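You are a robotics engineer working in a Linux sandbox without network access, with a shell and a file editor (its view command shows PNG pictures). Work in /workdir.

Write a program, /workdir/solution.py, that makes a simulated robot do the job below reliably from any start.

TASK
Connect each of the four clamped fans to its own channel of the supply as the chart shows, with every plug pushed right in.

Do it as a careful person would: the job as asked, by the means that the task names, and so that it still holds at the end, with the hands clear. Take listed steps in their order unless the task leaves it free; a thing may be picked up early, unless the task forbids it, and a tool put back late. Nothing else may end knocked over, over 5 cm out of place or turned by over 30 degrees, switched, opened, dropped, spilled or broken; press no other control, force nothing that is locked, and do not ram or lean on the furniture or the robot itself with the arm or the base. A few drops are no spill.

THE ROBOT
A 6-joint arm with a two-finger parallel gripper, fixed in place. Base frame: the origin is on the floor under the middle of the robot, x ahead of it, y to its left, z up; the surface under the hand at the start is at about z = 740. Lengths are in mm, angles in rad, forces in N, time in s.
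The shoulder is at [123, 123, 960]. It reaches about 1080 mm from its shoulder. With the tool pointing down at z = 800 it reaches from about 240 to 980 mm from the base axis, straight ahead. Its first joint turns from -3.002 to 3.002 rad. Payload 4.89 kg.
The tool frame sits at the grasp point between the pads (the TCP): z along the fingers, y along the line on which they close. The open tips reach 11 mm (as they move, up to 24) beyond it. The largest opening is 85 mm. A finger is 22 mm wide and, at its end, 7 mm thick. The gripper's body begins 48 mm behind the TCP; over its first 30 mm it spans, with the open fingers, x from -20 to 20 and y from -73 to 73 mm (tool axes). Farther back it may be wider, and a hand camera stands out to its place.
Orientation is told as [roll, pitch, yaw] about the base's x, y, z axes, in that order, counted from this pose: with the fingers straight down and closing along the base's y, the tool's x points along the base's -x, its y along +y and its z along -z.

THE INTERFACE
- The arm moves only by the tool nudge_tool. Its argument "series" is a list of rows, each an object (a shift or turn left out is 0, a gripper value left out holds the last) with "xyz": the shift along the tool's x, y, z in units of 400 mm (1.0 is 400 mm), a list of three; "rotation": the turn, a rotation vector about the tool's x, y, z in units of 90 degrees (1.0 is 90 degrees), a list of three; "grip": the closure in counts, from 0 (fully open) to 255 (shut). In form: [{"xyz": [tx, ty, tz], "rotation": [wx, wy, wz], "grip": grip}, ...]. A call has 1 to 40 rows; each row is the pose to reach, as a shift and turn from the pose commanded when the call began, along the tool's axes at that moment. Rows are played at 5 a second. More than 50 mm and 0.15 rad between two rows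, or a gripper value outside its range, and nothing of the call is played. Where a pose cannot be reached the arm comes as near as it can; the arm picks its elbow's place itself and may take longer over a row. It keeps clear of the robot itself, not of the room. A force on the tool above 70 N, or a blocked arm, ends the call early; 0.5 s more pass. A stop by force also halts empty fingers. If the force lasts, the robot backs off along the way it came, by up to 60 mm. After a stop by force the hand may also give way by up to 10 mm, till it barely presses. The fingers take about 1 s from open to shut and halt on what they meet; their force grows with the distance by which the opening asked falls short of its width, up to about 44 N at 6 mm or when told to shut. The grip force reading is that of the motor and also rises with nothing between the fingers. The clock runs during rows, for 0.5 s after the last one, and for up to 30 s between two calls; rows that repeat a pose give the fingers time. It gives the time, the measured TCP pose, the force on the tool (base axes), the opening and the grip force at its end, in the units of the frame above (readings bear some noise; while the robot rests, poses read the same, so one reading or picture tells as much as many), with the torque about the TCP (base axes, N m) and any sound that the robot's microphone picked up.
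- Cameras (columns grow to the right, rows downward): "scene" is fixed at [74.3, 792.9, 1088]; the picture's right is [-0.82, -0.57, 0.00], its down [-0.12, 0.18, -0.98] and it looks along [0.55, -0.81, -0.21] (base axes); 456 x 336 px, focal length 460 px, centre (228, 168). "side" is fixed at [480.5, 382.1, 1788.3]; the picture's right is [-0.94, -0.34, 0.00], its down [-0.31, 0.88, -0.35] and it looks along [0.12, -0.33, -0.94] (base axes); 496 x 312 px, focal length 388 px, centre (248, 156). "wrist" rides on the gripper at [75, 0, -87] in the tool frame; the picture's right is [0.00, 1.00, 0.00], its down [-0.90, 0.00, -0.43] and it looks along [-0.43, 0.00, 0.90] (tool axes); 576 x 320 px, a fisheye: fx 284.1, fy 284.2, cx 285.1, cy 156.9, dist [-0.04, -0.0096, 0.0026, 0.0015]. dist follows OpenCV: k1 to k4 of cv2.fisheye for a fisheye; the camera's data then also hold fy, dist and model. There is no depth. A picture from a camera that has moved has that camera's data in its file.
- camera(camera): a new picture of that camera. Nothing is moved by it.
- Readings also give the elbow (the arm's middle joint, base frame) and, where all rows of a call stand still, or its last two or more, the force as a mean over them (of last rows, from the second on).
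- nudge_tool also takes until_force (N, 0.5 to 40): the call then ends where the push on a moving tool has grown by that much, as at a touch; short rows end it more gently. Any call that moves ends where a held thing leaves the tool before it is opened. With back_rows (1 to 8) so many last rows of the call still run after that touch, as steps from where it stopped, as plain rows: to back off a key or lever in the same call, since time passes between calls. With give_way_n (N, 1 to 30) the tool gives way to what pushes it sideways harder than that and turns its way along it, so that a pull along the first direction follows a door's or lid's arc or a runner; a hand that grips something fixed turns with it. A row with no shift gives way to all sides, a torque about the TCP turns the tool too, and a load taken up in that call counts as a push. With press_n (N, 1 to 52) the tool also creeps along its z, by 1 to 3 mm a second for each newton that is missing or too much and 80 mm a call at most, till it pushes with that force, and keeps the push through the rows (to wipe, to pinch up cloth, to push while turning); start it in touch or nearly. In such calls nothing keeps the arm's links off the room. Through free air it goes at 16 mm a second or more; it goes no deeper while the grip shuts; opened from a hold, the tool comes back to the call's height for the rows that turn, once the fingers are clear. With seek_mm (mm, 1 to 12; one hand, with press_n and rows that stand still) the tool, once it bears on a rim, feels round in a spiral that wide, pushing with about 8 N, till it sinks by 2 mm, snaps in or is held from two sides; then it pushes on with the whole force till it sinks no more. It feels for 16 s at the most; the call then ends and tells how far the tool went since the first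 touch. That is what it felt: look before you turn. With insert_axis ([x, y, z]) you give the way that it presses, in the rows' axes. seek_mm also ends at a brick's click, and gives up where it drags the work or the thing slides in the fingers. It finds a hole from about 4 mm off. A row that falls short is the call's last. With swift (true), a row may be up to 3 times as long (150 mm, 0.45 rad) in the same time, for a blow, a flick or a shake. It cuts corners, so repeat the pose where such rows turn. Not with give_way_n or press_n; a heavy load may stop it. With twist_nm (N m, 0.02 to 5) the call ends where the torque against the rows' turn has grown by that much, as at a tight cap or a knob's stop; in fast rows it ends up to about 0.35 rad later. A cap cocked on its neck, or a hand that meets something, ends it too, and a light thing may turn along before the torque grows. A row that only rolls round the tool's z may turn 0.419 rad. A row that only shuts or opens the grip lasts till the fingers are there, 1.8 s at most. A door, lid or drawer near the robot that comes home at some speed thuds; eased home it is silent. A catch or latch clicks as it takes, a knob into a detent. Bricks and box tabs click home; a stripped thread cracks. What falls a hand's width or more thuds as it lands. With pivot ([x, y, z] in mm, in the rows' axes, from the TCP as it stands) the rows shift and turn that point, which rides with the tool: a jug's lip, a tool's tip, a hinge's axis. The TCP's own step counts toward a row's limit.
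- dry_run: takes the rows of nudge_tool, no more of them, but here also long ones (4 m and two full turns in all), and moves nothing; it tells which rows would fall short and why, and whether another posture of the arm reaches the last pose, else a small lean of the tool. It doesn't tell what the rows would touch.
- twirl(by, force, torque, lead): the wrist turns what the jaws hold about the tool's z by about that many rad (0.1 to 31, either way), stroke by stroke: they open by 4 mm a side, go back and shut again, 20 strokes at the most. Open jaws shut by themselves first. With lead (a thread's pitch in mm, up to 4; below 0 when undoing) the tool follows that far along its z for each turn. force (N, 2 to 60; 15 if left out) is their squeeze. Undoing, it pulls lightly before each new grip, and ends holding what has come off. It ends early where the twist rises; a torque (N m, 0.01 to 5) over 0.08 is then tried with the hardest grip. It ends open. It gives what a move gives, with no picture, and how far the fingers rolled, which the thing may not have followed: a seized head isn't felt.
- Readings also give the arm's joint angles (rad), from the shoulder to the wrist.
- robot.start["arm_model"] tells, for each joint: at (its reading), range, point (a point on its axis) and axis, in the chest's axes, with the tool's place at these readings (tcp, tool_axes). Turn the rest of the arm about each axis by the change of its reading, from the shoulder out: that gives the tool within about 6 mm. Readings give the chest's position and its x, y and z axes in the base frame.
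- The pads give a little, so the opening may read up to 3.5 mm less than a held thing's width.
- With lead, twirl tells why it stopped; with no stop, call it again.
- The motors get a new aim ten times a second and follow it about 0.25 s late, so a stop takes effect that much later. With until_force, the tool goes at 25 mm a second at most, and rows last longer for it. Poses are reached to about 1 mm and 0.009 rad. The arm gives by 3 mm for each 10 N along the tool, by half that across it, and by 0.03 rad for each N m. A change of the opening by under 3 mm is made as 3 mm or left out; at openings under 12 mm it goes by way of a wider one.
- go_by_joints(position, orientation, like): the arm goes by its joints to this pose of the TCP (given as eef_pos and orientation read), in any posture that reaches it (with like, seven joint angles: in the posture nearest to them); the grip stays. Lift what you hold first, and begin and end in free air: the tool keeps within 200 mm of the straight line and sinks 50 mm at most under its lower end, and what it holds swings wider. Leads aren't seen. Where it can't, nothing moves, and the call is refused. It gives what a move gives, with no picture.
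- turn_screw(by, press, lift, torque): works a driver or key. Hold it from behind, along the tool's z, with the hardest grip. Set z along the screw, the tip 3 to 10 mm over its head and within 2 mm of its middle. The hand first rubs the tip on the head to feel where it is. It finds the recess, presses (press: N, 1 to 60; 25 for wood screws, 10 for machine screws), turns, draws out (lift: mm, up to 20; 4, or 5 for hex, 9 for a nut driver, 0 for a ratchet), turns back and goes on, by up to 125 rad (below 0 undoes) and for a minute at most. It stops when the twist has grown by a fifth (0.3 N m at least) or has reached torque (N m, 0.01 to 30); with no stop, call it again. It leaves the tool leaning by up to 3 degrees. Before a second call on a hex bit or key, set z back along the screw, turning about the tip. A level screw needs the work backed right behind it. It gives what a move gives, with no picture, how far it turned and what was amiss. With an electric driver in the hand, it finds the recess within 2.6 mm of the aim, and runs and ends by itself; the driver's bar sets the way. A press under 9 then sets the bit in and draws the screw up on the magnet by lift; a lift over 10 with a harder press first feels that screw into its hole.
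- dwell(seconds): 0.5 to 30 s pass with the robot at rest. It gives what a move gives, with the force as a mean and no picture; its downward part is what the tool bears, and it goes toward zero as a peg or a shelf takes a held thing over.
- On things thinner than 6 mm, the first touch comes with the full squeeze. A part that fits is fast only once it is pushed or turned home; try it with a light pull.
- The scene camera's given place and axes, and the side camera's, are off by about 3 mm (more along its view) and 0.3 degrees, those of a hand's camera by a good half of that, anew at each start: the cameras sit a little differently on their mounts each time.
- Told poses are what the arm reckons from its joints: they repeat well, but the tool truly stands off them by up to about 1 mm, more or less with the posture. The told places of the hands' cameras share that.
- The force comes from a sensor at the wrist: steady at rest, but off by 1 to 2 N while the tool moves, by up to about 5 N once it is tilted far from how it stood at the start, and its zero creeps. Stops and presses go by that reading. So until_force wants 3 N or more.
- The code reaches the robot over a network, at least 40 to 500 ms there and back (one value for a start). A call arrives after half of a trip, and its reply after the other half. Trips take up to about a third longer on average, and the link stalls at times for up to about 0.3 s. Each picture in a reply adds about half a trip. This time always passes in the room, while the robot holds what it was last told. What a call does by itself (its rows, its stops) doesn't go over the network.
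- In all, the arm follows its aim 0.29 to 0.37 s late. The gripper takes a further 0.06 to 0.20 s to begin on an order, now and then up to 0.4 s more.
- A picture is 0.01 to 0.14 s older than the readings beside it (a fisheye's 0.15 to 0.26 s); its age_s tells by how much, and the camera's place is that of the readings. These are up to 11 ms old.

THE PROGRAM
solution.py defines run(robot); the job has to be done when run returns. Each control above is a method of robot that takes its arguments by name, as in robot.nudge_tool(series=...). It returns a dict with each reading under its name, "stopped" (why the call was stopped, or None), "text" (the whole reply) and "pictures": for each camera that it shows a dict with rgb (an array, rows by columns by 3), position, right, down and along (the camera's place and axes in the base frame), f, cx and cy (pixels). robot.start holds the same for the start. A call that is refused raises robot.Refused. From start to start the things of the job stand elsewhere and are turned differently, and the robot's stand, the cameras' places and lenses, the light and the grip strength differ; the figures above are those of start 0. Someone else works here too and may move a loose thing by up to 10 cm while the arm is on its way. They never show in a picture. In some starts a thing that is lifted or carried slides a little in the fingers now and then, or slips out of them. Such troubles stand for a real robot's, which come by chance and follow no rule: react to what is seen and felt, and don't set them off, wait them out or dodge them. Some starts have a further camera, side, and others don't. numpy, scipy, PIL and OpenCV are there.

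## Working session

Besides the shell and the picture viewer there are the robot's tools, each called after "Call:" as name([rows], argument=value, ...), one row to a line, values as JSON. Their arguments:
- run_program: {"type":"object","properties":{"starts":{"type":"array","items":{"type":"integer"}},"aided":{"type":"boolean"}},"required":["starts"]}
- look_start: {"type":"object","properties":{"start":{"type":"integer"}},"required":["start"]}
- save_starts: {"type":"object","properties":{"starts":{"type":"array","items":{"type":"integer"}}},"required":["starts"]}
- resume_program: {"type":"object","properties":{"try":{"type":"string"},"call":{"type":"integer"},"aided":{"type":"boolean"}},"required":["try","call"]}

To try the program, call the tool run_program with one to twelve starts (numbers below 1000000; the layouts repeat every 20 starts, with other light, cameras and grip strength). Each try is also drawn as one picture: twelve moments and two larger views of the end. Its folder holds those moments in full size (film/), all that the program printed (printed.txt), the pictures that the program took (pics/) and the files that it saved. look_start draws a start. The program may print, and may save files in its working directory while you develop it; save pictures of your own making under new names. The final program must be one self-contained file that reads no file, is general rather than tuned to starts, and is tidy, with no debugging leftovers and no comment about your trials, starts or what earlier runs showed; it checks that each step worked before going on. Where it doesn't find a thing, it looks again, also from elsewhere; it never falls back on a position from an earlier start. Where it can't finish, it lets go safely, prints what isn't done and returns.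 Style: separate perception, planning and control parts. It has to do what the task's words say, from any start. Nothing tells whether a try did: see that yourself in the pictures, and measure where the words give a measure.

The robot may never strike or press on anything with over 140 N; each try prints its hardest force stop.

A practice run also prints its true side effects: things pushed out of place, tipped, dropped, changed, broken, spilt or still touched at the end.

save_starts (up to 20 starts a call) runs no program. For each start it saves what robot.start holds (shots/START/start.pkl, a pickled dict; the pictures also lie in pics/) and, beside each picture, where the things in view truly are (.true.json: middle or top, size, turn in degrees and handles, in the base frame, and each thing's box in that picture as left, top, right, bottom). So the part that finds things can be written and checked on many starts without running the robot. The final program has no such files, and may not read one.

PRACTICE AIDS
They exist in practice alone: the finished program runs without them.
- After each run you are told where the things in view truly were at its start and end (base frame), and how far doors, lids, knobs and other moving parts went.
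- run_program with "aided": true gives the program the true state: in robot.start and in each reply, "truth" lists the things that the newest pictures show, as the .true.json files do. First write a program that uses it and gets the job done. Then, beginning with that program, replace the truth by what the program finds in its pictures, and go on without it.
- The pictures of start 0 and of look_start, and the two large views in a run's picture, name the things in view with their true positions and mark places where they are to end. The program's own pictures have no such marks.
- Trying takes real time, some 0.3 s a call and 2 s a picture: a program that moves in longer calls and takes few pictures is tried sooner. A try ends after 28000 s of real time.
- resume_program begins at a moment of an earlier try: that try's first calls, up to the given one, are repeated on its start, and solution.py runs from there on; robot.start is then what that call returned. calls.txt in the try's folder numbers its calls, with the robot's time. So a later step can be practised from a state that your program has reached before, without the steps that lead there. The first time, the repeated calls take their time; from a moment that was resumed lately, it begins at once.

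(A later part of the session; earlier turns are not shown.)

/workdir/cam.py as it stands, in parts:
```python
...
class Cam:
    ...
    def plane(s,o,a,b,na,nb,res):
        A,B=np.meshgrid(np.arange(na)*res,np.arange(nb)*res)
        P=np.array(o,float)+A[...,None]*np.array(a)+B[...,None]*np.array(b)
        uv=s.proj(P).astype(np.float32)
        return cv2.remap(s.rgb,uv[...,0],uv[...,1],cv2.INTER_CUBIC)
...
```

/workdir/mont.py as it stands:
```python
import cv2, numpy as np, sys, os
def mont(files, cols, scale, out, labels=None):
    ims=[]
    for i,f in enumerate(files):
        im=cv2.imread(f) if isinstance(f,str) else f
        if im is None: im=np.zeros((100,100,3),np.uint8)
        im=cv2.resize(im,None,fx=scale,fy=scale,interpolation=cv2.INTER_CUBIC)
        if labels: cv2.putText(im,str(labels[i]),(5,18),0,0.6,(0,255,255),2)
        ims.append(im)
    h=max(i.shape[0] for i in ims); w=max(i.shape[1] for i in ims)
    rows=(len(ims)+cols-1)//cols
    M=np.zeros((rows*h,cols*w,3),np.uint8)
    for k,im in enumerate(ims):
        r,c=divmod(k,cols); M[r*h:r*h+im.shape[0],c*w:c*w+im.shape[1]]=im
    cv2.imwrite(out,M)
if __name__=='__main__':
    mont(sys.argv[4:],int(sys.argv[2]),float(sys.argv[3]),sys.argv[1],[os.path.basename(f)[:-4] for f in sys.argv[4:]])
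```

```bash
cd /workdir; cat runs/004*/printed.txt
```

```text
[690. 100. 830.] err [-0.3  0.  -0.8] rot [-0. -2. -2.] [-0.054, 0.55, 0.0, 1.717, 2.267, 1.571, -0.052] 2.5
hold
[690. 100. 830.] err [-0.2 -0.3 -0.4] rot [-0. -2. -2.] [-0.054, 0.55, 0.0, 1.717, 2.267, 1.571, -0.052] 4.5
[690. 100. 830.] err [-0.2 -0.3 -0.4] rot [-0. -2. -2.] [-0.054, 0.55, 0.0, 1.717, 2.267, 1.571, -0.052] 6.5
axis 1
[690.  100.3 830. ] err [-0.2 -0.6 -0.4] rot [-0. -2. -2.] [-0.054, 0.55, 0.0, 1.717, 2.267, 1.571, -0.052] 7.7
[690.  100.6 830. ] err [-0.2 -0.9 -0.4] rot [-0. -2. -2.] [-0.054, 0.55, 0.0, 1.717, 2.267, 1.571, -0.052] 9.0
[690.  100.9 830. ] err [ 0.1  0.3 -0.3] rot [-0. -2. -2.] [-0.052, 0.55, 0.0, 1.716, 2.267, 1.571, -0.051] 10.2
[690.  101.2 830. ] err [ 0.1  0.  -0.3] rot [-0. -2. -2.] [-0.052, 0.55, 0.0, 1.716, 2.267, 1.571, -0.051] 11.4
[690.  101.5 830. ] err [ 0.1 -0.3 -0.3] rot [-0. -2. -2.] [-0.052, 0.55, 0.0, 1.716, 2.267, 1.571, -0.051] 12.6
[690.  101.8 830. ] err [ 0.1 -0.6 -0.3] rot [-0. -2. -2.] [-0.052, 0.55, 0.0, 1.716, 2.267, 1.571, -0.051] 13.9
[690.  101.5 830. ] err [ 0.1 -0.3 -0.3] rot [-0. -2. -2.] [-0.052, 0.55, 0.0, 1.716, 2.267, 1.571, -0.051] 15.1
[690.  101.2 830. ] err [ 0.1  0.  -0.3] rot [-0. -2. -2.] [-0.052, 0.55, 0.0, 1.716, 2.267, 1.571, -0.051] 16.3
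[690.  100.9 830. ] err [ 0.1  0.3 -0.3] rot [-0. -2. -2.] [-0.052, 0.55, 0.0, 1.716, 2.267, 1.571, -0.051] 17.5
[690.  100.6 830. ] err [ 0.1  0.6 -0.3] rot [-0. -2. -2.] [-0.052, 0.55, 0.0, 1.716, 2.267, 1.571, -0.051] 18.7
[690.  100.3 830. ] err [-0.1 -0.6 -0.3] rot [-0. -2. -2.] [-0.054, 0.548, 0.0, 1.717, 2.269, 1.571, -0.052] 20.0
[690. 100. 830.] err [-0.1 -0.3 -0.3] rot [-0. -2. -2.] [-0.054, 0.55, 0.0, 1.717, 2.267, 1.571, -0.052] 21.2
axis 2
[690.  100.  830.3] err [-0.1 -0.3 -0.6] rot [-0. -2. -2.] [-0.054, 0.55, 0.0, 1.717, 2.267, 1.571, -0.052] 22.4
[690.  100.  830.6] err [-0.2 -0.1  0.1] rot [-0. -2. -2.] [-0.054, 0.548, 0.0, 1.716, 2.265, 1.571, -0.052] 23.6
[690.  100.  830.9] err [-0.2 -0.1 -0.3] rot [-0. -2. -2.] [-0.054, 0.548, 0.0, 1.716, 2.265, 1.571, -0.052] 24.9
[690.  100.  831.2] err [-0.2 -0.1 -0.6] rot [-0. -2. -2.] [-0.054, 0.548, 0.0, 1.716, 2.265, 1.571, -0.052] 26.1
[690.  100.  831.5] err [-0.3 -0.1  0.1] rot [-0. -2. -2.] [-0.054, 0.546, 0.0, 1.716, 2.264, 1.571, -0.052] 27.3
[690.  100.  831.8] err [-0.3 -0.1 -0.2] rot [-0. -2. -2.] [-0.054, 0.546, 0.0, 1.716, 2.264, 1.571, -0.052] 28.5
[690.  100.  831.5] err [-0.3 -0.1  0.1] rot [-0. -2. -2.] [-0.054, 0.546, 0.0, 1.716, 2.264, 1.571, -0.052] 29.7
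[690.  100.  831.2] err [-0.4 -0.3 -0.2] rot [-0. -2. -2.] [-0.054, 0.548, 0.0, 1.716, 2.265, 1.571, -0.052] 30.9
[690.  100.  830.9] err [-0.4 -0.3  0.1] rot [-0. -2. -2.] [-0.054, 0.548, 0.0, 1.716, 2.265, 1.571, -0.052] 32.1
[690.  100.  830.6] err [-0.4 -0.3  0.4] rot [-0. -2. -2.] [-0.054, 0.548, 0.0, 1.716, 2.265, 1.571, -0.052] 33.4
[690.  100.  830.3] err [-0.4 -0.2  0.7] rot [-0. -2. -2.] [-0.054, 0.548, 0.0, 1.716, 2.265, 1.571, -0.052] 34.6
[690. 100. 830.] err [-0.4 -0.1 -0.2] rot [-0. -2. -2.] [-0.054, 0.548, 0.0, 1.717, 2.269, 1.571, -0.052] 35.8
axis 0
[690.3 100.  830. ] err [-0.7 -0.1 -0.2] rot [-0. -2. -2.] [-0.054, 0.548, 0.0, 1.717, 2.269, 1.571, -0.052] 37.0
[690.6 100.  830. ] err [-1.  -0.1 -0.2] rot [-0. -2. -2.] [-0.054, 0.548, 0.0, 1.717, 2.269, 1.571, -0.052] 38.2
[690.9 100.  830. ] err [ 0.2 -0.3 -0.3] rot [-0. -2. -2.] [-0.054, 0.552, 0.0, 1.712, 2.265, 1.571, -0.052] 39.4
[691.2 100.  830. ] err [-0.1 -0.3 -0.3] rot [-0. -2. -2.] [-0.054, 0.552, 0.0, 1.712, 2.265, 1.571, -0.052] 40.7
[691.5 100.  830. ] err [-0.4 -0.3 -0.3] rot [-0. -2. -2.] [-0.054, 0.552, 0.0, 1.712, 2.265, 1.571, -0.052] 41.9
[691.8 100.  830. ] err [ 0.   0.2 -0.3] rot [-0. -2. -2.] [-0.054, 0.553, 0.0, 1.71, 2.265, 1.571, -0.052] 43.1
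[691.5 100.  830. ] err [-0.6 -0.2 -0.2] rot [-0. -2. -2.] [-0.054, 0.552, 0.0, 1.712, 2.267, 1.571, -0.052] 44.4
[691.2 100.  830. ] err [-0.2 -0.2 -0.3] rot [-0. -2. -2.] [-0.054, 0.552, 0.0, 1.712, 2.265, 1.571, -0.052] 45.6
[690.9 100.  830. ] err [ 0.  -0.2 -0.2] rot [-0. -2. -2.] [-0.054, 0.552, 0.0, 1.712, 2.265, 1.571, -0.052] 46.8
[690.6 100.  830. ] err [ 0.4 -0.2 -0.2] rot [-0. -2. -2.] [-0.054, 0.552, 0.0, 1.712, 2.265, 1.571, -0.052] 48.0
[690.3 100.  830. ] err [-0.8  0.  -0.2] rot [-0. -2. -2.] [-0.054, 0.548, 0.0, 1.717, 2.269, 1.571, -0.052] 49.2
[690. 100. 830.] err [-0.4  0.  -0.2] rot [-0. -2. -2.] [-0.054, 0.548, 0.0, 1.717, 2.269, 1.571, -0.052] 50.4
approach
[680. 100. 830.] err [ 0.   0.  -0.2] rot [-0. -2. -2.] [-0.056, 0.531, 0.0, 1.749, 2.281, 1.571, -0.054] 51.6
[690. 100. 830.] err [-0.2 -0.3  0.1] rot [-0. -2. -2.] [-0.054, 0.548, 0.0, 1.717, 2.267, 1.571, -0.052] 53.6
[680.  100.3 830. ] err [ 0.2 -0.4 -0.1] rot [-0. -3. -2.] [-0.056, 0.531, 0.0, 1.747, 2.281, 1.571, -0.054] 54.9
[690.  100.3 830. ] err [ 0.2 -0.1 -0.1] rot [-0. -2. -2.] [-0.054, 0.55, 0.0, 1.716, 2.267, 1.571, -0.052] 56.9
[680.  100.6 830. ] err [-0.3 -0.6 -0.1] rot [-0. -3. -2.] [-0.056, 0.531, 0.0, 1.749, 2.281, 1.571, -0.054] 58.2
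[690.  100.6 830. ] err [ 0.  -0.4  0.2] rot [-0. -2. -2.] [-0.054, 0.548, 0.0, 1.716, 2.265, 1.571, -0.052] 60.2
[680.  100.6 830.4] err [-0.4  0.4 -0.3] rot [-0. -3. -2.] [-0.054, 0.531, 0.0, 1.749, 2.281, 1.571, -0.052] 61.5
[690.  100.6 830.4] err [-0.3 -0.2  0.1] rot [-0. -2. -2.] [-0.054, 0.548, 0.0, 1.716, 2.265, 1.571, -0.052] 63.5
[680. 100. 830.] err [-0.6  0.2 -0.7] rot [-0. -2. -2.] [-0.056, 0.531, 0.0, 1.751, 2.283, 1.571, -0.054] 64.7
[690. 100. 830.] err [-0.1  0.  -0.2] rot [-0. -2. -2.] [-0.054, 0.55, 0.0, 1.716, 2.267, 1.571, -0.052] 66.7
[680.   99.5 829.5] err [-0.2  0.1  0.1] rot [-0. -3. -2.] [-0.056, 0.531, 0.0, 1.751, 2.283, 1.571, -0.054] 67.9
[690.   99.5 829.5] err [ 0.   0.3 -0.6] rot [-0. -2. -2.] [-0.054, 0.552, 0.0, 1.717, 2.269, 1.571, -0.052] 70.0
long
[690. 100. 830.] err [-0.3  0.  -0.3] rot [-0. -2. -2.] [-0.054, 0.548, 0.0, 1.716, 2.267, 1.571, -0.052] 71.2
[692. 100. 830.] err [-0.2 -0.4 -0.2] rot [-0. -2. -2.] [-0.054, 0.552, 0.0, 1.71, 2.265, 1.571, -0.052] 72.4
[694. 100. 830.] err [0.1 0.  0.1] rot [-0. -2. -2.] [-0.054, 0.557, 0.0, 1.703, 2.262, 1.571, -0.052] 73.6
[696. 100. 830.] err [-0.4 -0.2  0.1] rot [-0. -2. -2.] [-0.054, 0.559, 0.0, 1.698, 2.26, 1.571, -0.052] 74.9
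[698. 100. 830.] err [-0.3  0.   0.1] rot [-0. -2. -2.] [-0.054, 0.564, 0.0, 1.691, 2.257, 1.571, -0.052] 76.1
[700. 100. 830.] err [-0.6 -0.4  0.2] rot [-0. -2. -2.] [-0.054, 0.565, 0.0, 1.686, 2.253, 1.571, -0.052] 77.3
[702. 100. 830.] err [-0.3  0.   0.1] rot [-0. -2. -2.] [-0.052, 0.571, 0.0, 1.679, 2.251, 1.571, -0.051] 78.5
[704. 100. 830.] err [-0.3  0.3  0.4] rot [-0. -2. -2.] [-0.052, 0.574, 0.0, 1.67, 2.248, 1.571, -0.051] 79.7
[706. 100. 830.] err [-0.6  0.1  0.2] rot [-0. -2. -2.] [-0.052, 0.578, 0.0, 1.667, 2.246, 1.571, -0.051] 81.0
[708. 100. 830.] err [-0.1 -0.5  0.1] rot [-0. -2. -2.] [-0.054, 0.581, 0.0, 1.658, 2.241, 1.571, -0.051] 82.2
```

```bash
cd /workdir; cat > xlib.py <<'E'
import numpy as np, pickle, time
from scipy.spatial.transform import Rotation as Rot
np.set_printoptions(precision=2,suppress=True,linewidth=200)
R0=np.diag([-1.,1.,-1.])
def rot(o): return Rot.from_euler('xyz',o).as_matrix()@R0
LOG=[]
class Arm:
    def __init__(s,robot):
        s.r=robot; s.last=robot.start; s.grip=0; s.cp=s.p; s.cR=s.R
    @property
    def p(s): return np.array(s.last['eef_pos'],float)
    @property
    def R(s): return rot(s.last['orientation'])
    def go(s,p,R=None,grip=None,step=45,hold=1,**kw):
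        p0,Ra=s.cp,s.cR; p=np.array(p,float)
        if R is None: R=Ra
        d=Ra.T@(p-p0); w=Rot.from_matrix(Ra.T@R).as_rotvec()
        n=int(max(1,np.ceil(np.linalg.norm(d)/step),np.ceil(np.linalg.norm(w)/0.13)))
        if grip is not None: s.grip=grip
        rows=[dict(xyz=list(d*k/n/400),rotation=list(w*k/n/(np.pi/2)),grip=s.grip) for k in range(1,n+1)]
        rows+=[rows[-1]]*hold
        s.last=l=s.r.nudge_tool(series=rows,**kw)
        s.cp,s.cR=p,R
        if 'press_n' in kw: s.cp=s.p
        elif l['stopped']:
            u=(p-p0)/max(1e-6,np.linalg.norm(p-p0)); s.cp=p0+u*(u@(s.p-p0))
        ex={k:v for k,v in l.items() if k not in ('text','pictures','truth','eef_pos','orientation','force','wrist_torque','finger_gap','grasp_force','t','joint angles','elbow','chest position','chest axes','stopped') and not k.startswith('joints')}
        print('go',np.round(p,1),'->',l['eef_pos'],l['orientation'],'F',l['force'],'gap',l['finger_gap'],'t',l['t'],l['stopped'] or '',ex or '')
        return l
    def snap(s,name,cam='wrist'):
        r=s.r.camera(camera=cam)
        LOG.append(dict(name=name,pic=r['pictures'][cam],p=s.p,o=s.last['orientation'],gap=s.last['finger_gap'],truth=r.get('truth')))
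        pickle.dump(LOG,open('log.pkl','wb'))
        return r
E
cat > e4.py <<'E'
def run(robot):
    a=Arm(robot)
    c=(692,166); y=np.radians(-6); d=np.array([np.cos(y),np.sin(y),0]); R=rot([0,0,y])
    g=np.array([*c,0.])-2*d
    a.go(g+[0,0,830],R,grip=170,hold=3)
    a.go(g+[0,0,772],R)
    a.go(g+[0,0,755],R,until_force=4,step=3); zt=a.p[2]
    a.go(g+[0,0,zt+1.5],R)
    a.go(a.cp,grip=255,hold=3); z=a.p[2]; a.snap('held')
    a.go(a.cp+[0,0,70])
    R=rot([0,0,0.003]); t=np.array([716.3,218.5,793.5+z-744.5])
    a.go(t+[-20,0,0],R)
    def tr(): print('   truth',[(x['centre'],x['yaw'],x['tilt'],x['foot_top_z']) for x in a.snap('s')['truth'] if x['name']=='small plug' and x['centre'][2]>760])
    for dy,dz in [(0,0),(0.6,0),(1.2,0),(-0.6,0),(-1.2,0),(0,0.6),(0,1.2),(0,1.8),(0,-0.6),(0,-1.2),(0,-1.8)]:
        print('offset',dy,dz)
        a.go(t+[-3,dy,dz]); a.go(t+[12,dy,dz],step=1,until_force=22)
        if (dy,dz)==(0,0):
            print(a.last['text']); tr()
            for k in range(10): a.go(a.cp+[-1,0,0],hold=2)
        a.go(t+[-8,dy,dz],step=3)
    for dy,dz in [(0,0),(1.5,0),(0,2),(-2,-2),(3,1)]:
        print('seek',dy,dz)
        a.go(t+[-1.5,dy,dz]); a.go(a.cp,press_n=25,seek_mm=4,insert_axis=[-1,0,0],hold=9); print(a.last['text'].split('chest axes')[1][60:]); tr()
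        a.go(a.cp+[-14,0,0],step=3)
E
cat xlib.py e4.py > solution.py
```

```text
(no output)
```

Call:
run_program(starts=[0], aided=true)

```text
start 0: the program ran to its end; ended at 192 s after 72 calls; force stops 0; side effects: ag lead1 c is still touched; picture: runs/005_start0/film.png
truly, at the start (base frame, mm): charging lead middle [562.0, 312.0, 742.0]; wide plug middle [686.0, 295.0, 745.0], turned -78.0 degrees; small plug middle [669.0, 377.0, 744.0], turned -78.0 degrees; charging lead middle [571.0, 137.0, 742.0]; wide plug middle [683.0, 82.0, 745.0], turned -96.0 degrees; small plug middle [692.0, 166.0, 744.0], turned -96.0 degrees; charging lead middle [551.0, -41.0, 742.0]; wide plug middle [650.0, 36.0, 745.0], turned -72.0 degrees; small plug middle [676.0, -44.0, 744.0], turned -72.0 degrees; charging lead middle [471.0, -151.0, 742.0]; wide plug middle [584.0, -97.0, 745.0], turned -84.0 degrees; small plug middle [592.0, -180.0, 744.0], turned -84.0 degrees
truly, at the end (base frame, mm): charging lead middle [562.0, 312.0, 742.0]; wide plug middle [686.0, 295.0, 745.0], turned -78.0 degrees; small plug middle [669.0, 377.0, 744.0], turned -78.0 degrees; charging lead middle [589.0, 174.0, 768.0]; wide plug middle [684.0, 83.0, 745.0], turned -102.0 degrees; small plug middle [710.0, 219.0, 808.0], turned -89.0 degrees; charging lead middle [551.0, -41.0, 742.0]; wide plug middle [650.0, 36.0, 745.0], turned -72.0 degrees; small plug middle [676.0, -44.0, 744.0], turned -72.0 degrees; charging lead middle [471.0, -151.0, 742.0]; wide plug middle [584.0, -97.0, 745.0], turned -84.0 degrees; small plug middle [592.0, -180.0, 744.0], turned -84.0 degrees; channel chart middle [1021.0, 50.0, 873.0], turned -90.0 degrees
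.0, 219.2, 818.8] [-0.024, 0.209, 0.0] F [-9.4, 1.2, 1.8] gap 12.7 t 135.0  {'mean force': [-9.21, 0.85, 1.68], 'the tool went since the first touch': [5.0, -0.8, 5.2]}

   truth [([722.0, 220.0, 798.0], -90.0, 79, [790.0, 807.0])]
go [710.  219.2 818.8] -> [712.2, 219.1, 822.3] [-0.026, 0.201, 0.0] F [-0.5, 1.4, 0.3] gap 12.7 t 137.4  
seek 0 2
go [714.8 218.5 816.4] -> [716.6, 218.2, 818.8] [-0.026, 0.201, 0.0] F [-0.7, 0.9, 0.4] gap 12.7 t 138.7  
go [714.8 218.5 816.4] -> [726.4, 218.5, 821.3] [0.023, 0.339, 0.023] F [-2.6, 1.6, -0.1] gap 12.7 t 151.6 stopped in row 10: it sank and bears again, or is held from two sides; the commanded pose is now the measured one {'mean force': [-9.45, 2.86, 4.56], 'the tool went since the first touch': [5.1, 0.1, 2.4], 'stopped in row 10': 'it sank and bears again, or is held from two sides; the commanded pose is now the measured one'}
d in row 10: it sank and bears again, or is held from two sides; the commanded pose is now the measured one
   truth [([722.0, 220.0, 801.0], -89.0, 72, [790.0, 812.0])]
go [712.4 218.5 821.3] -> [713.7, 218.0, 825.2] [0.023, 0.337, 0.021] F [-0.3, 1.6, -0.4] gap 12.7 t 153.9  
seek -2 -2
go [714.8 216.5 812.4] -> [713.4, 216.1, 816.2] [0.023, 0.337, 0.021] F [0.1, 0.7, 0.4] gap 12.7 t 155.1  
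go [714.8 216.5 812.4] -> [726.0, 225.4, 800.0] [0.024, 0.339, -0.007] F [-7.3, -1.6, 0.9] gap 12.7 t 171.3  {'mean force': [-8.41, 1.27, 2.0], 'the tool went since the first touch': [1.4, 8.6, -10.8]}
, 1.0]]
   truth [([721.0, 227.0, 780.0], -91.0, 72, [769.0, 791.0])]
go [712.  225.4 800. ] -> [714.9, 226.4, 805.7] [0.024, 0.337, -0.004] F [-0.1, 1.3, 0.1] gap 12.7 t 173.7  
seek 3 1
go [714.8 221.5 815.4] -> [722.6, 222.4, 818.6] [0.024, 0.337, -0.004] F [-0.8, 1.0, 0.0] gap 12.7 t 174.9  
go [714.8 221.5 815.4] -> [728.4, 218.6, 822.8] [-0.009, 0.454, 0.015] F [-4.1, 1.5, 1.8] gap 12.7 t 189.6 stopped in row 10: it sank and bears again, or is held from two sides; the commanded pose is now the measured one {'mean force': [-8.97, 2.36, 4.04], 'the tool went since the first touch': [4.0, -3.5, 5.0], 'stopped in row 10': 'it sank and bears again, or is held from two sides; the commanded pose is now the measured one'}

stopped in row 10: it sank and bears again, or is held from two sides; the commanded pose is now the measured one
   truth [([721.0, 219.0, 803.0], -89.0, 66, [790.0, 816.0])]
go [714.4 218.6 822.8] -> [716.5, 218.4, 827.9] [-0.01, 0.45, 0.016] F [-0.5, 2.9, 0.8] gap 12.7 t 191.9
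```

```bash
cd /workdir; sed 's/the force on the tool changed.*got//' runs/005*/printed.txt
```

```text
go [690.  166.2 830. ] -> [689.7, 166.1, 829.6] [0.003, -0.002, -0.105] F [-0.2, 0.1, 0.9] gap 28.5 t 3.1  {'mean force': [0.5, 0.82, 0.71]}
go [690.  166.2 772. ] -> [690.0, 166.1, 771.9] [0.003, -0.002, -0.105] F [0.2, 0.5, 0.8] gap 28.5 t 4.5  
go [690.  166.2 755. ] -> [689.7, 166.1, 763.9] [0.002, -0.002, -0.105] F [-0.3, 0.8, 1.3] gap 28.5 t 6.2 stopped in row 5: "}
go [690.  166.2 765.4] -> [689.7, 166.0, 765.3] [0.003, -0.002, -0.105] F [-0.4, 0.8, 1.4] gap 28.5 t 7.5  
go [690.  166.2 765.4] -> [689.7, 166.0, 765.4] [0.003, -0.002, -0.105] F [-0.1, 0.5, 1.6] gap 13.3 t 9.7  {'mean force': [-0.17, 0.69, 1.61]}
go [690.  166.2 835.4] -> [689.5, 166.0, 835.4] [-0.002, -0.002, -0.104] F [-0.2, 0.4, 0.5] gap 13.3 t 11.4  
go [696.3 218.5 814.4] -> [696.2, 218.8, 815.2] [-0.002, 0.0, 0.0] F [-0.4, 0.3, 0.7] gap 12.7 t 12.8  
offset 0 0
go [713.3 218.5 814.4] -> [712.8, 217.9, 814.2] [-0.002, 0.0, 0.0] F [-0.4, 1.2, -0.2] gap 12.7 t 14.1  
go [728.3 218.5 814.4] -> [723.1, 218.7, 815.0] [-0.002, 0.012, -0.002] F [-16.6, -0.2, 6.6] gap 12.7 t 18.1  {'heard': 'snap'}
t: 18.1
eef_pos: [723.1, 218.7, 815.0]
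orientation: [-0.002, 0.012, -0.002]
force: [-16.6, -0.2, 6.6]
wrist_torque: [-0.07, 0.1, -0.04]
finger_gap: 12.7
grasp_force: 43.4
joint angles: [0.126, 0.691, 0.0, 1.504, 2.183, 1.571, 0.127]
elbow: [327.9, 41.1, 1287.1]
joints allow a turn about the tool's z of: [2.793, -3.142]
chest position: [-0.4, -0.0, 959.9]
chest axes: [[1.0, 0.0, 0.0005], [0.0, 1.0, 0.0001], [-0.0005, -0.0001, 1.0]]
heard: snap
   truth [([725.0, 220.0, 794.0], -90.0, 90, [790.0, 799.0])]
go [727.3 218.5 814.4] -> [723.1, 218.6, 815.0] [0.0, 0.011, 0.0] F [-14.2, 1.3, 5.4] gap 12.7 t 19.8  {'mean force': [-14.16, 1.26, 5.56]}
go [726.3 218.5 814.4] -> [723.0, 218.6, 814.9] [0.0, 0.007, 0.0] F [-9.8, 1.2, 5.0] gap 12.7 t 21.2  {'mean force': [-9.9, 1.15, 4.52]}
go [725.3 218.5 814.4] -> [723.0, 218.6, 814.9] [0.0, 0.007, 0.0] F [-9.9, 1.0, 4.7] gap 12.7 t 22.6  {'mean force': [-9.85, 1.11, 4.56]}
go [724.3 218.5 814.4] -> [722.9, 218.6, 814.8] [0.0, 0.003, -0.002] F [-5.3, 0.8, 3.7] gap 12.7 t 24.0  {'mean force': [-5.42, 0.91, 3.6]}
go [723.3 218.5 814.4] -> [722.9, 218.6, 814.8] [0.0, 0.003, 0.0] F [-2.0, 2.7, 0.8] gap 12.7 t 25.4  {'mean force': [-2.14, 2.68, 0.96]}
go [722.3 218.5 814.4] -> [722.8, 218.6, 814.8] [0.0, -0.002, 0.0] F [1.9, 2.7, 0.2] gap 12.7 t 26.8  {'mean force': [1.78, 2.4, 0.23]}
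go [721.3 218.5 814.4] -> [722.6, 218.6, 814.7] [0.0, -0.005, 0.0] F [6.2, 2.6, -1.0] gap 12.7 t 28.2  {'mean force': [5.76, 2.32, -0.75]}
go [720.3 218.5 814.4] -> [722.6, 218.6, 814.7] [0.0, -0.005, 0.0] F [5.8, 2.3, -0.8] gap 12.7 t 29.7  {'mean force': [5.87, 2.26, -0.79]}
go [719.3 218.5 814.4] -> [721.7, 218.9, 814.7] [0.0, -0.007, 0.0] F [7.9, 1.4, -1.4] gap 12.7 t 31.1  {'mean force': [7.94, 1.62, -1.2]}
go [718.3 218.5 814.4] -> [720.9, 218.8, 814.9] [0.0, -0.007, 0.0] F [8.1, 2.1, -1.2] gap 12.7 t 32.5  {'mean force': [8.0, 2.17, -1.14]}
go [708.3 218.5 814.4] -> [708.2, 218.3, 814.2] [-0.002, 0.0, 0.0] F [-0.1, 0.8, 1.1] gap 12.7 t 34.3  {'heard': 'pop'}
offset 0.6 0
go [713.3 219.1 814.4] -> [713.0, 218.9, 814.2] [-0.002, 0.0, 0.0] F [-0.5, 0.3, 0.1] gap 12.7 t 35.5  
go [728.3 219.1 814.4] -> [723.1, 219.2, 815.1] [-0.002, 0.012, 0.0] F [-16.1, 0.1, 6.6] gap 12.7 t 39.5  {'heard': 'snap'}
go [708.3 219.1 814.4] -> [708.5, 218.6, 814.3] [-0.002, 0.002, -0.002] F [-0.5, 0.8, 0.2] gap 12.7 t 42.0  {'heard': 'pop'}
offset 1.2 0
go [713.3 219.7 814.4] -> [713.3, 219.4, 814.3] [-0.002, 0.0, 0.0] F [-0.3, 0.6, 0.3] gap 12.7 t 43.1  
go [728.3 219.7 814.4] -> [723.3, 219.4, 815.0] [-0.002, 0.012, 0.0] F [-16.1, -0.1, 7.2] gap 12.7 t 47.2  {'heard': 'snap'}
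go [708.3 219.7 814.4] -> [708.4, 220.2, 814.3] [-0.002, 0.002, 0.0] F [0.6, 0.3, 0.2] gap 12.7 t 49.6  {'heard': 'pop'}
offset -0.6 0
go [713.3 217.9 814.4] -> [712.9, 217.8, 814.4] [-0.002, 0.0, 0.0] F [-0.2, 0.8, -0.3] gap 12.7 t 50.9  
go [728.3 217.9 814.4] -> [723.1, 218.9, 815.1] [0.0, 0.012, 0.002] F [-18.1, 2.1, 6.9] gap 12.7 t 54.9  {'heard': 'snap'}
go [708.3 217.9 814.4] -> [708.2, 217.8, 814.5] [-0.002, 0.0, 0.001] F [0.5, 0.5, 0.3] gap 12.7 t 57.3  {'heard': 'pop'}
offset -1.2 0
go [713.3 217.3 814.4] -> [713.5, 217.4, 814.1] [-0.002, 0.0, 0.001] F [-0.4, 0.2, 0.9] gap 12.7 t 58.5  
go [728.3 217.3 814.4] -> [723.0, 218.7, 814.9] [0.002, 0.01, 0.003] F [-14.9, 4.1, 6.1] gap 12.7 t 62.5  {'heard': 'snap'}
go [708.3 217.3 814.4] -> [708.0, 217.9, 814.2] [-0.002, 0.0, 0.002] F [0.7, 1.1, 1.2] gap 12.7 t 65.0  {'heard': 'pop'}
offset 0 0.6
go [713.3 218.5 815. ] -> [713.7, 219.1, 815.2] [-0.002, 0.0, 0.002] F [-1.0, 1.0, 0.1] gap 12.7 t 66.2  
go [728.3 218.5 815. ] -> [723.3, 219.2, 815.0] [-0.002, 0.012, 0.002] F [-16.1, -0.1, 4.4] gap 12.7 t 70.2  {'heard': 'snap'}
go [708.3 218.5 815. ] -> [708.2, 218.6, 815.4] [-0.002, 0.0, 0.002] F [0.1, 0.3, 0.2] gap 12.7 t 72.6  {'heard': 'pop'}
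offset 0 1.2
go [713.3 218.5 815.6] -> [713.1, 219.1, 815.4] [-0.002, 0.0, 0.002] F [-0.7, 0.8, 0.3] gap 12.7 t 73.8  
go [728.3 218.5 815.6] -> [723.2, 219.2, 815.0] [-0.002, 0.014, 0.002] F [-15.2, 0.3, 2.7] gap 12.7 t 77.8  {'heard': 'snap'}
go [708.3 218.5 815.6] -> [708.6, 218.9, 815.6] [-0.002, 0.0, 0.002] F [0.2, 0.5, 0.1] gap 12.7 t 80.3  {'heard': 'pop'}
offset 0 1.8
go [713.3 218.5 816.2] -> [713.1, 219.5, 816.5] [-0.002, 0.0, 0.002] F [-0.4, 0.2, 0.9] gap 12.7 t 81.5  
go [728.3 218.5 816.2] -> [723.4, 219.1, 815.5] [-0.002, 0.014, 0.002] F [-14.1, -0.2, 2.9] gap 12.7 t 85.6  {'heard': 'snap'}
go [708.3 218.5 816.2] -> [707.8, 219.1, 816.0] [-0.002, 0.0, 0.002] F [0.9, 0.7, 0.3] gap 12.7 t 88.0  {'heard': 'pop'}
offset 0 -0.6
go [713.3 218.5 813.8] -> [713.2, 218.7, 814.1] [-0.002, 0.0, 0.002] F [0.0, 0.3, 0.5] gap 12.7 t 89.2  
go [728.3 218.5 813.8] -> [723.3, 219.3, 815.1] [-0.001, 0.01, 0.002] F [-15.9, 0.5, 6.9] gap 12.7 t 93.2  {'heard': 'snap'}
go [708.3 218.5 813.8] -> [708.1, 219.2, 814.0] [-0.002, 0.0, 0.002] F [0.0, 0.2, 0.6] gap 12.7 t 95.7  {'heard': 'pop'}
offset 0 -1.2
go [713.3 218.5 813.2] -> [713.3, 218.8, 813.0] [-0.002, 0.0, 0.002] F [0.5, 0.7, 0.6] gap 12.7 t 96.9  
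go [728.3 218.5 813.2] -> [716.6, 218.9, 813.1] [-0.007, 0.007, 0.0] F [-1.2, 0.3, 0.6] gap 12.7 t 100.0 stopped in row 12: "}
go [708.3 218.5 813.2] -> [708.9, 219.0, 813.1] [-0.002, 0.002, 0.0] F [0.0, 0.7, 0.4] gap 12.7 t 101.6  
offset 0 -1.8
go [713.3 218.5 812.6] -> [714.2, 218.9, 812.3] [-0.002, 0.0, 0.0] F [0.0, 0.7, 0.8] gap 12.7 t 102.8  
go [728.3 218.5 812.6] -> [716.6, 219.1, 812.0] [0.0, 0.012, -0.002] F [0.0, 0.8, 0.2] gap 12.7 t 105.8 stopped in row 11: "}
go [708.3 218.5 812.6] -> [708.8, 218.9, 812.4] [-0.002, 0.0, -0.002] F [-0.3, 0.4, -0.5] gap 12.7 t 107.4  
seek 0 0
go [714.8 218.5 814.4] -> [715.4, 219.7, 815.0] [-0.002, 0.0, -0.002] F [-1.0, 1.0, 1.3] gap 12.7 t 108.6  
go [714.8 218.5 814.4] -> [725.1, 218.9, 817.2] [0.0, 0.105, 0.005] F [-1.8, 1.0, 0.7] gap 12.7 t 113.7 stopped in row 10: it sank and bears again, or is held from two sides; the commanded pose is now the measured one {'mean force': [-10.8, 0.35, 2.83], 'the tool went since the first touch': [7.9, -0.3, 2.0], 'heard': 'snap', 'stopped in row 10': 'it sank and bears again, or is held from two sides; the commanded pose is now the measured one'}

heard: snap
stopped in row 10: it sank and bears again, or is held from two sides; the commanded pose is now the measured one
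   truth [([725.0, 220.0, 796.0], -90.0, 84, [790.0, 803.0])]
go [711.1 218.9 817.2] -> [712.4, 219.3, 818.3] [-0.002, 0.107, 0.005] F [-0.3, 0.9, 1.2] gap 12.7 t 116.0  {'heard': 'pop'}
seek 1.5 0
go [714.8 220.  814.4] -> [715.1, 220.2, 815.0] [-0.002, 0.107, 0.005] F [-0.5, 0.5, 0.0] gap 12.7 t 117.2  
go [714.8 220.  814.4] -> [724.0, 219.2, 818.8] [-0.024, 0.209, 0.0] F [-9.4, 1.2, 1.8] gap 12.7 t 135.0  {'mean force': [-9.21, 0.85, 1.68], 'the tool went since the first touch': [5.0, -0.8, 5.2]}

   truth [([722.0, 220.0, 798.0], -90.0, 79, [790.0, 807.0])]
go [710.  219.2 818.8] -> [712.2, 219.1, 822.3] [-0.026, 0.201, 0.0] F [-0.5, 1.4, 0.3] gap 12.7 t 137.4  
seek 0 2
go [714.8 218.5 816.4] -> [716.6, 218.2, 818.8] [-0.026, 0.201, 0.0] F [-0.7, 0.9, 0.4] gap 12.7 t 138.7  
go [714.8 218.5 816.4] -> [726.4, 218.5, 821.3] [0.023, 0.339, 0.023] F [-2.6, 1.6, -0.1] gap 12.7 t 151.6 stopped in row 10: it sank and bears again, or is held from two sides; the commanded pose is now the measured one {'mean force': [-9.45, 2.86, 4.56], 'the tool went since the first touch': [5.1, 0.1, 2.4], 'stopped in row 10': 'it sank and bears again, or is held from two sides; the commanded pose is now the measured one'}
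d in row 10: it sank and bears again, or is held from two sides; the commanded pose is now the measured one
   truth [([722.0, 220.0, 801.0], -89.0, 72, [790.0, 812.0])]
go [712.4 218.5 821.3] -> [713.7, 218.0, 825.2] [0.023, 0.337, 0.021] F [-0.3, 1.6, -0.4] gap 12.7 t 153.9  
seek -2 -2
go [714.8 216.5 812.4] -> [713.4, 216.1, 816.2] [0.023, 0.337, 0.021] F [0.1, 0.7, 0.4] gap 12.7 t 155.1  
go [714.8 216.5 812.4] -> [726.0, 225.4, 800.0] [0.024, 0.339, -0.007] F [-7.3, -1.6, 0.9] gap 12.7 t 171.3  {'mean force': [-8.41, 1.27, 2.0], 'the tool went since the first touch': [1.4, 8.6, -10.8]}
, 1.0]]
   truth [([721.0, 227.0, 780.0], -91.0, 72, [769.0, 791.0])]
go [712.  225.4 800. ] -> [714.9, 226.4, 805.7] [0.024, 0.337, -0.004] F [-0.1, 1.3, 0.1] gap 12.7 t 173.7  
seek 3 1
go [714.8 221.5 815.4] -> [722.6, 222.4, 818.6] [0.024, 0.337, -0.004] F [-0.8, 1.0, 0.0] gap 12.7 t 174.9  
go [714.8 221.5 815.4] -> [728.4, 218.6, 822.8] [-0.009, 0.454, 0.015] F [-4.1, 1.5, 1.8] gap 12.7 t 189.6 stopped in row 10: it sank and bears again, or is held from two sides; the commanded pose is now the measured one {'mean force': [-8.97, 2.36, 4.04], 'the tool went since the first touch': [4.0, -3.5, 5.0], 'stopped in row 10': 'it sank and bears again, or is held from two sides; the commanded pose is now the measured one'}

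stopped in row 10: it sank and bears again, or is held from two sides; the commanded pose is now the measured one
   truth [([721.0, 219.0, 803.0], -89.0, 66, [790.0, 816.0])]
go [714.4 218.6 822.8] -> [716.5, 218.4, 827.9] [-0.01, 0.45, 0.016] F [-0.5, 2.9, 0.8] gap 12.7 t 191.9  
```

```bash
cd /workdir; cat > m3.py <<'E'
from cam import *
from mont import mont
L=pickle.load(open('runs/002_start0/log.pkl','rb'))
C=[Cam(l['pic']) for l in L]
def grid(im,res,step=10):
    im=im[...,::-1].copy()
    for i,k in enumerate(np.arange(0,im.shape[1],step/res)): cv2.line(im,(int(k),0),(int(k),8 if i%5 else 20),(0,0,255))
    for i,k in enumerate(np.arange(0,im.shape[0],step/res)): cv2.line(im,(0,int(k)),(8 if i%5 else 20,int(k)),(0,0,255))
    return im
r=0.4
a=grid(C[1].plane([890,48.5+350,828],[0,-1,0],[-1,0,0],1750,450,r),r)
b=grid(C[2].plane([740.3,48.5+350,840],[0,-1,0],[0,0,-1],1750,280,r),r)
up=np.array([np.sin(np.radians(35)),0,np.cos(np.radians(35))])
c=grid(C[1].plane(np.array([972,48.5+350,840])+up*200,[0,-1,0],-up,1750,650,r),r)
d=grid(C[1].plane([890,48.5+350,811],[0,-1,0],[-1,0,0],1750,450,r),r)
cv2.imwrite('v/a.png',np.vstack([a,b,c,d]))
E
python3 m3.py
```

```text
(no output)
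```

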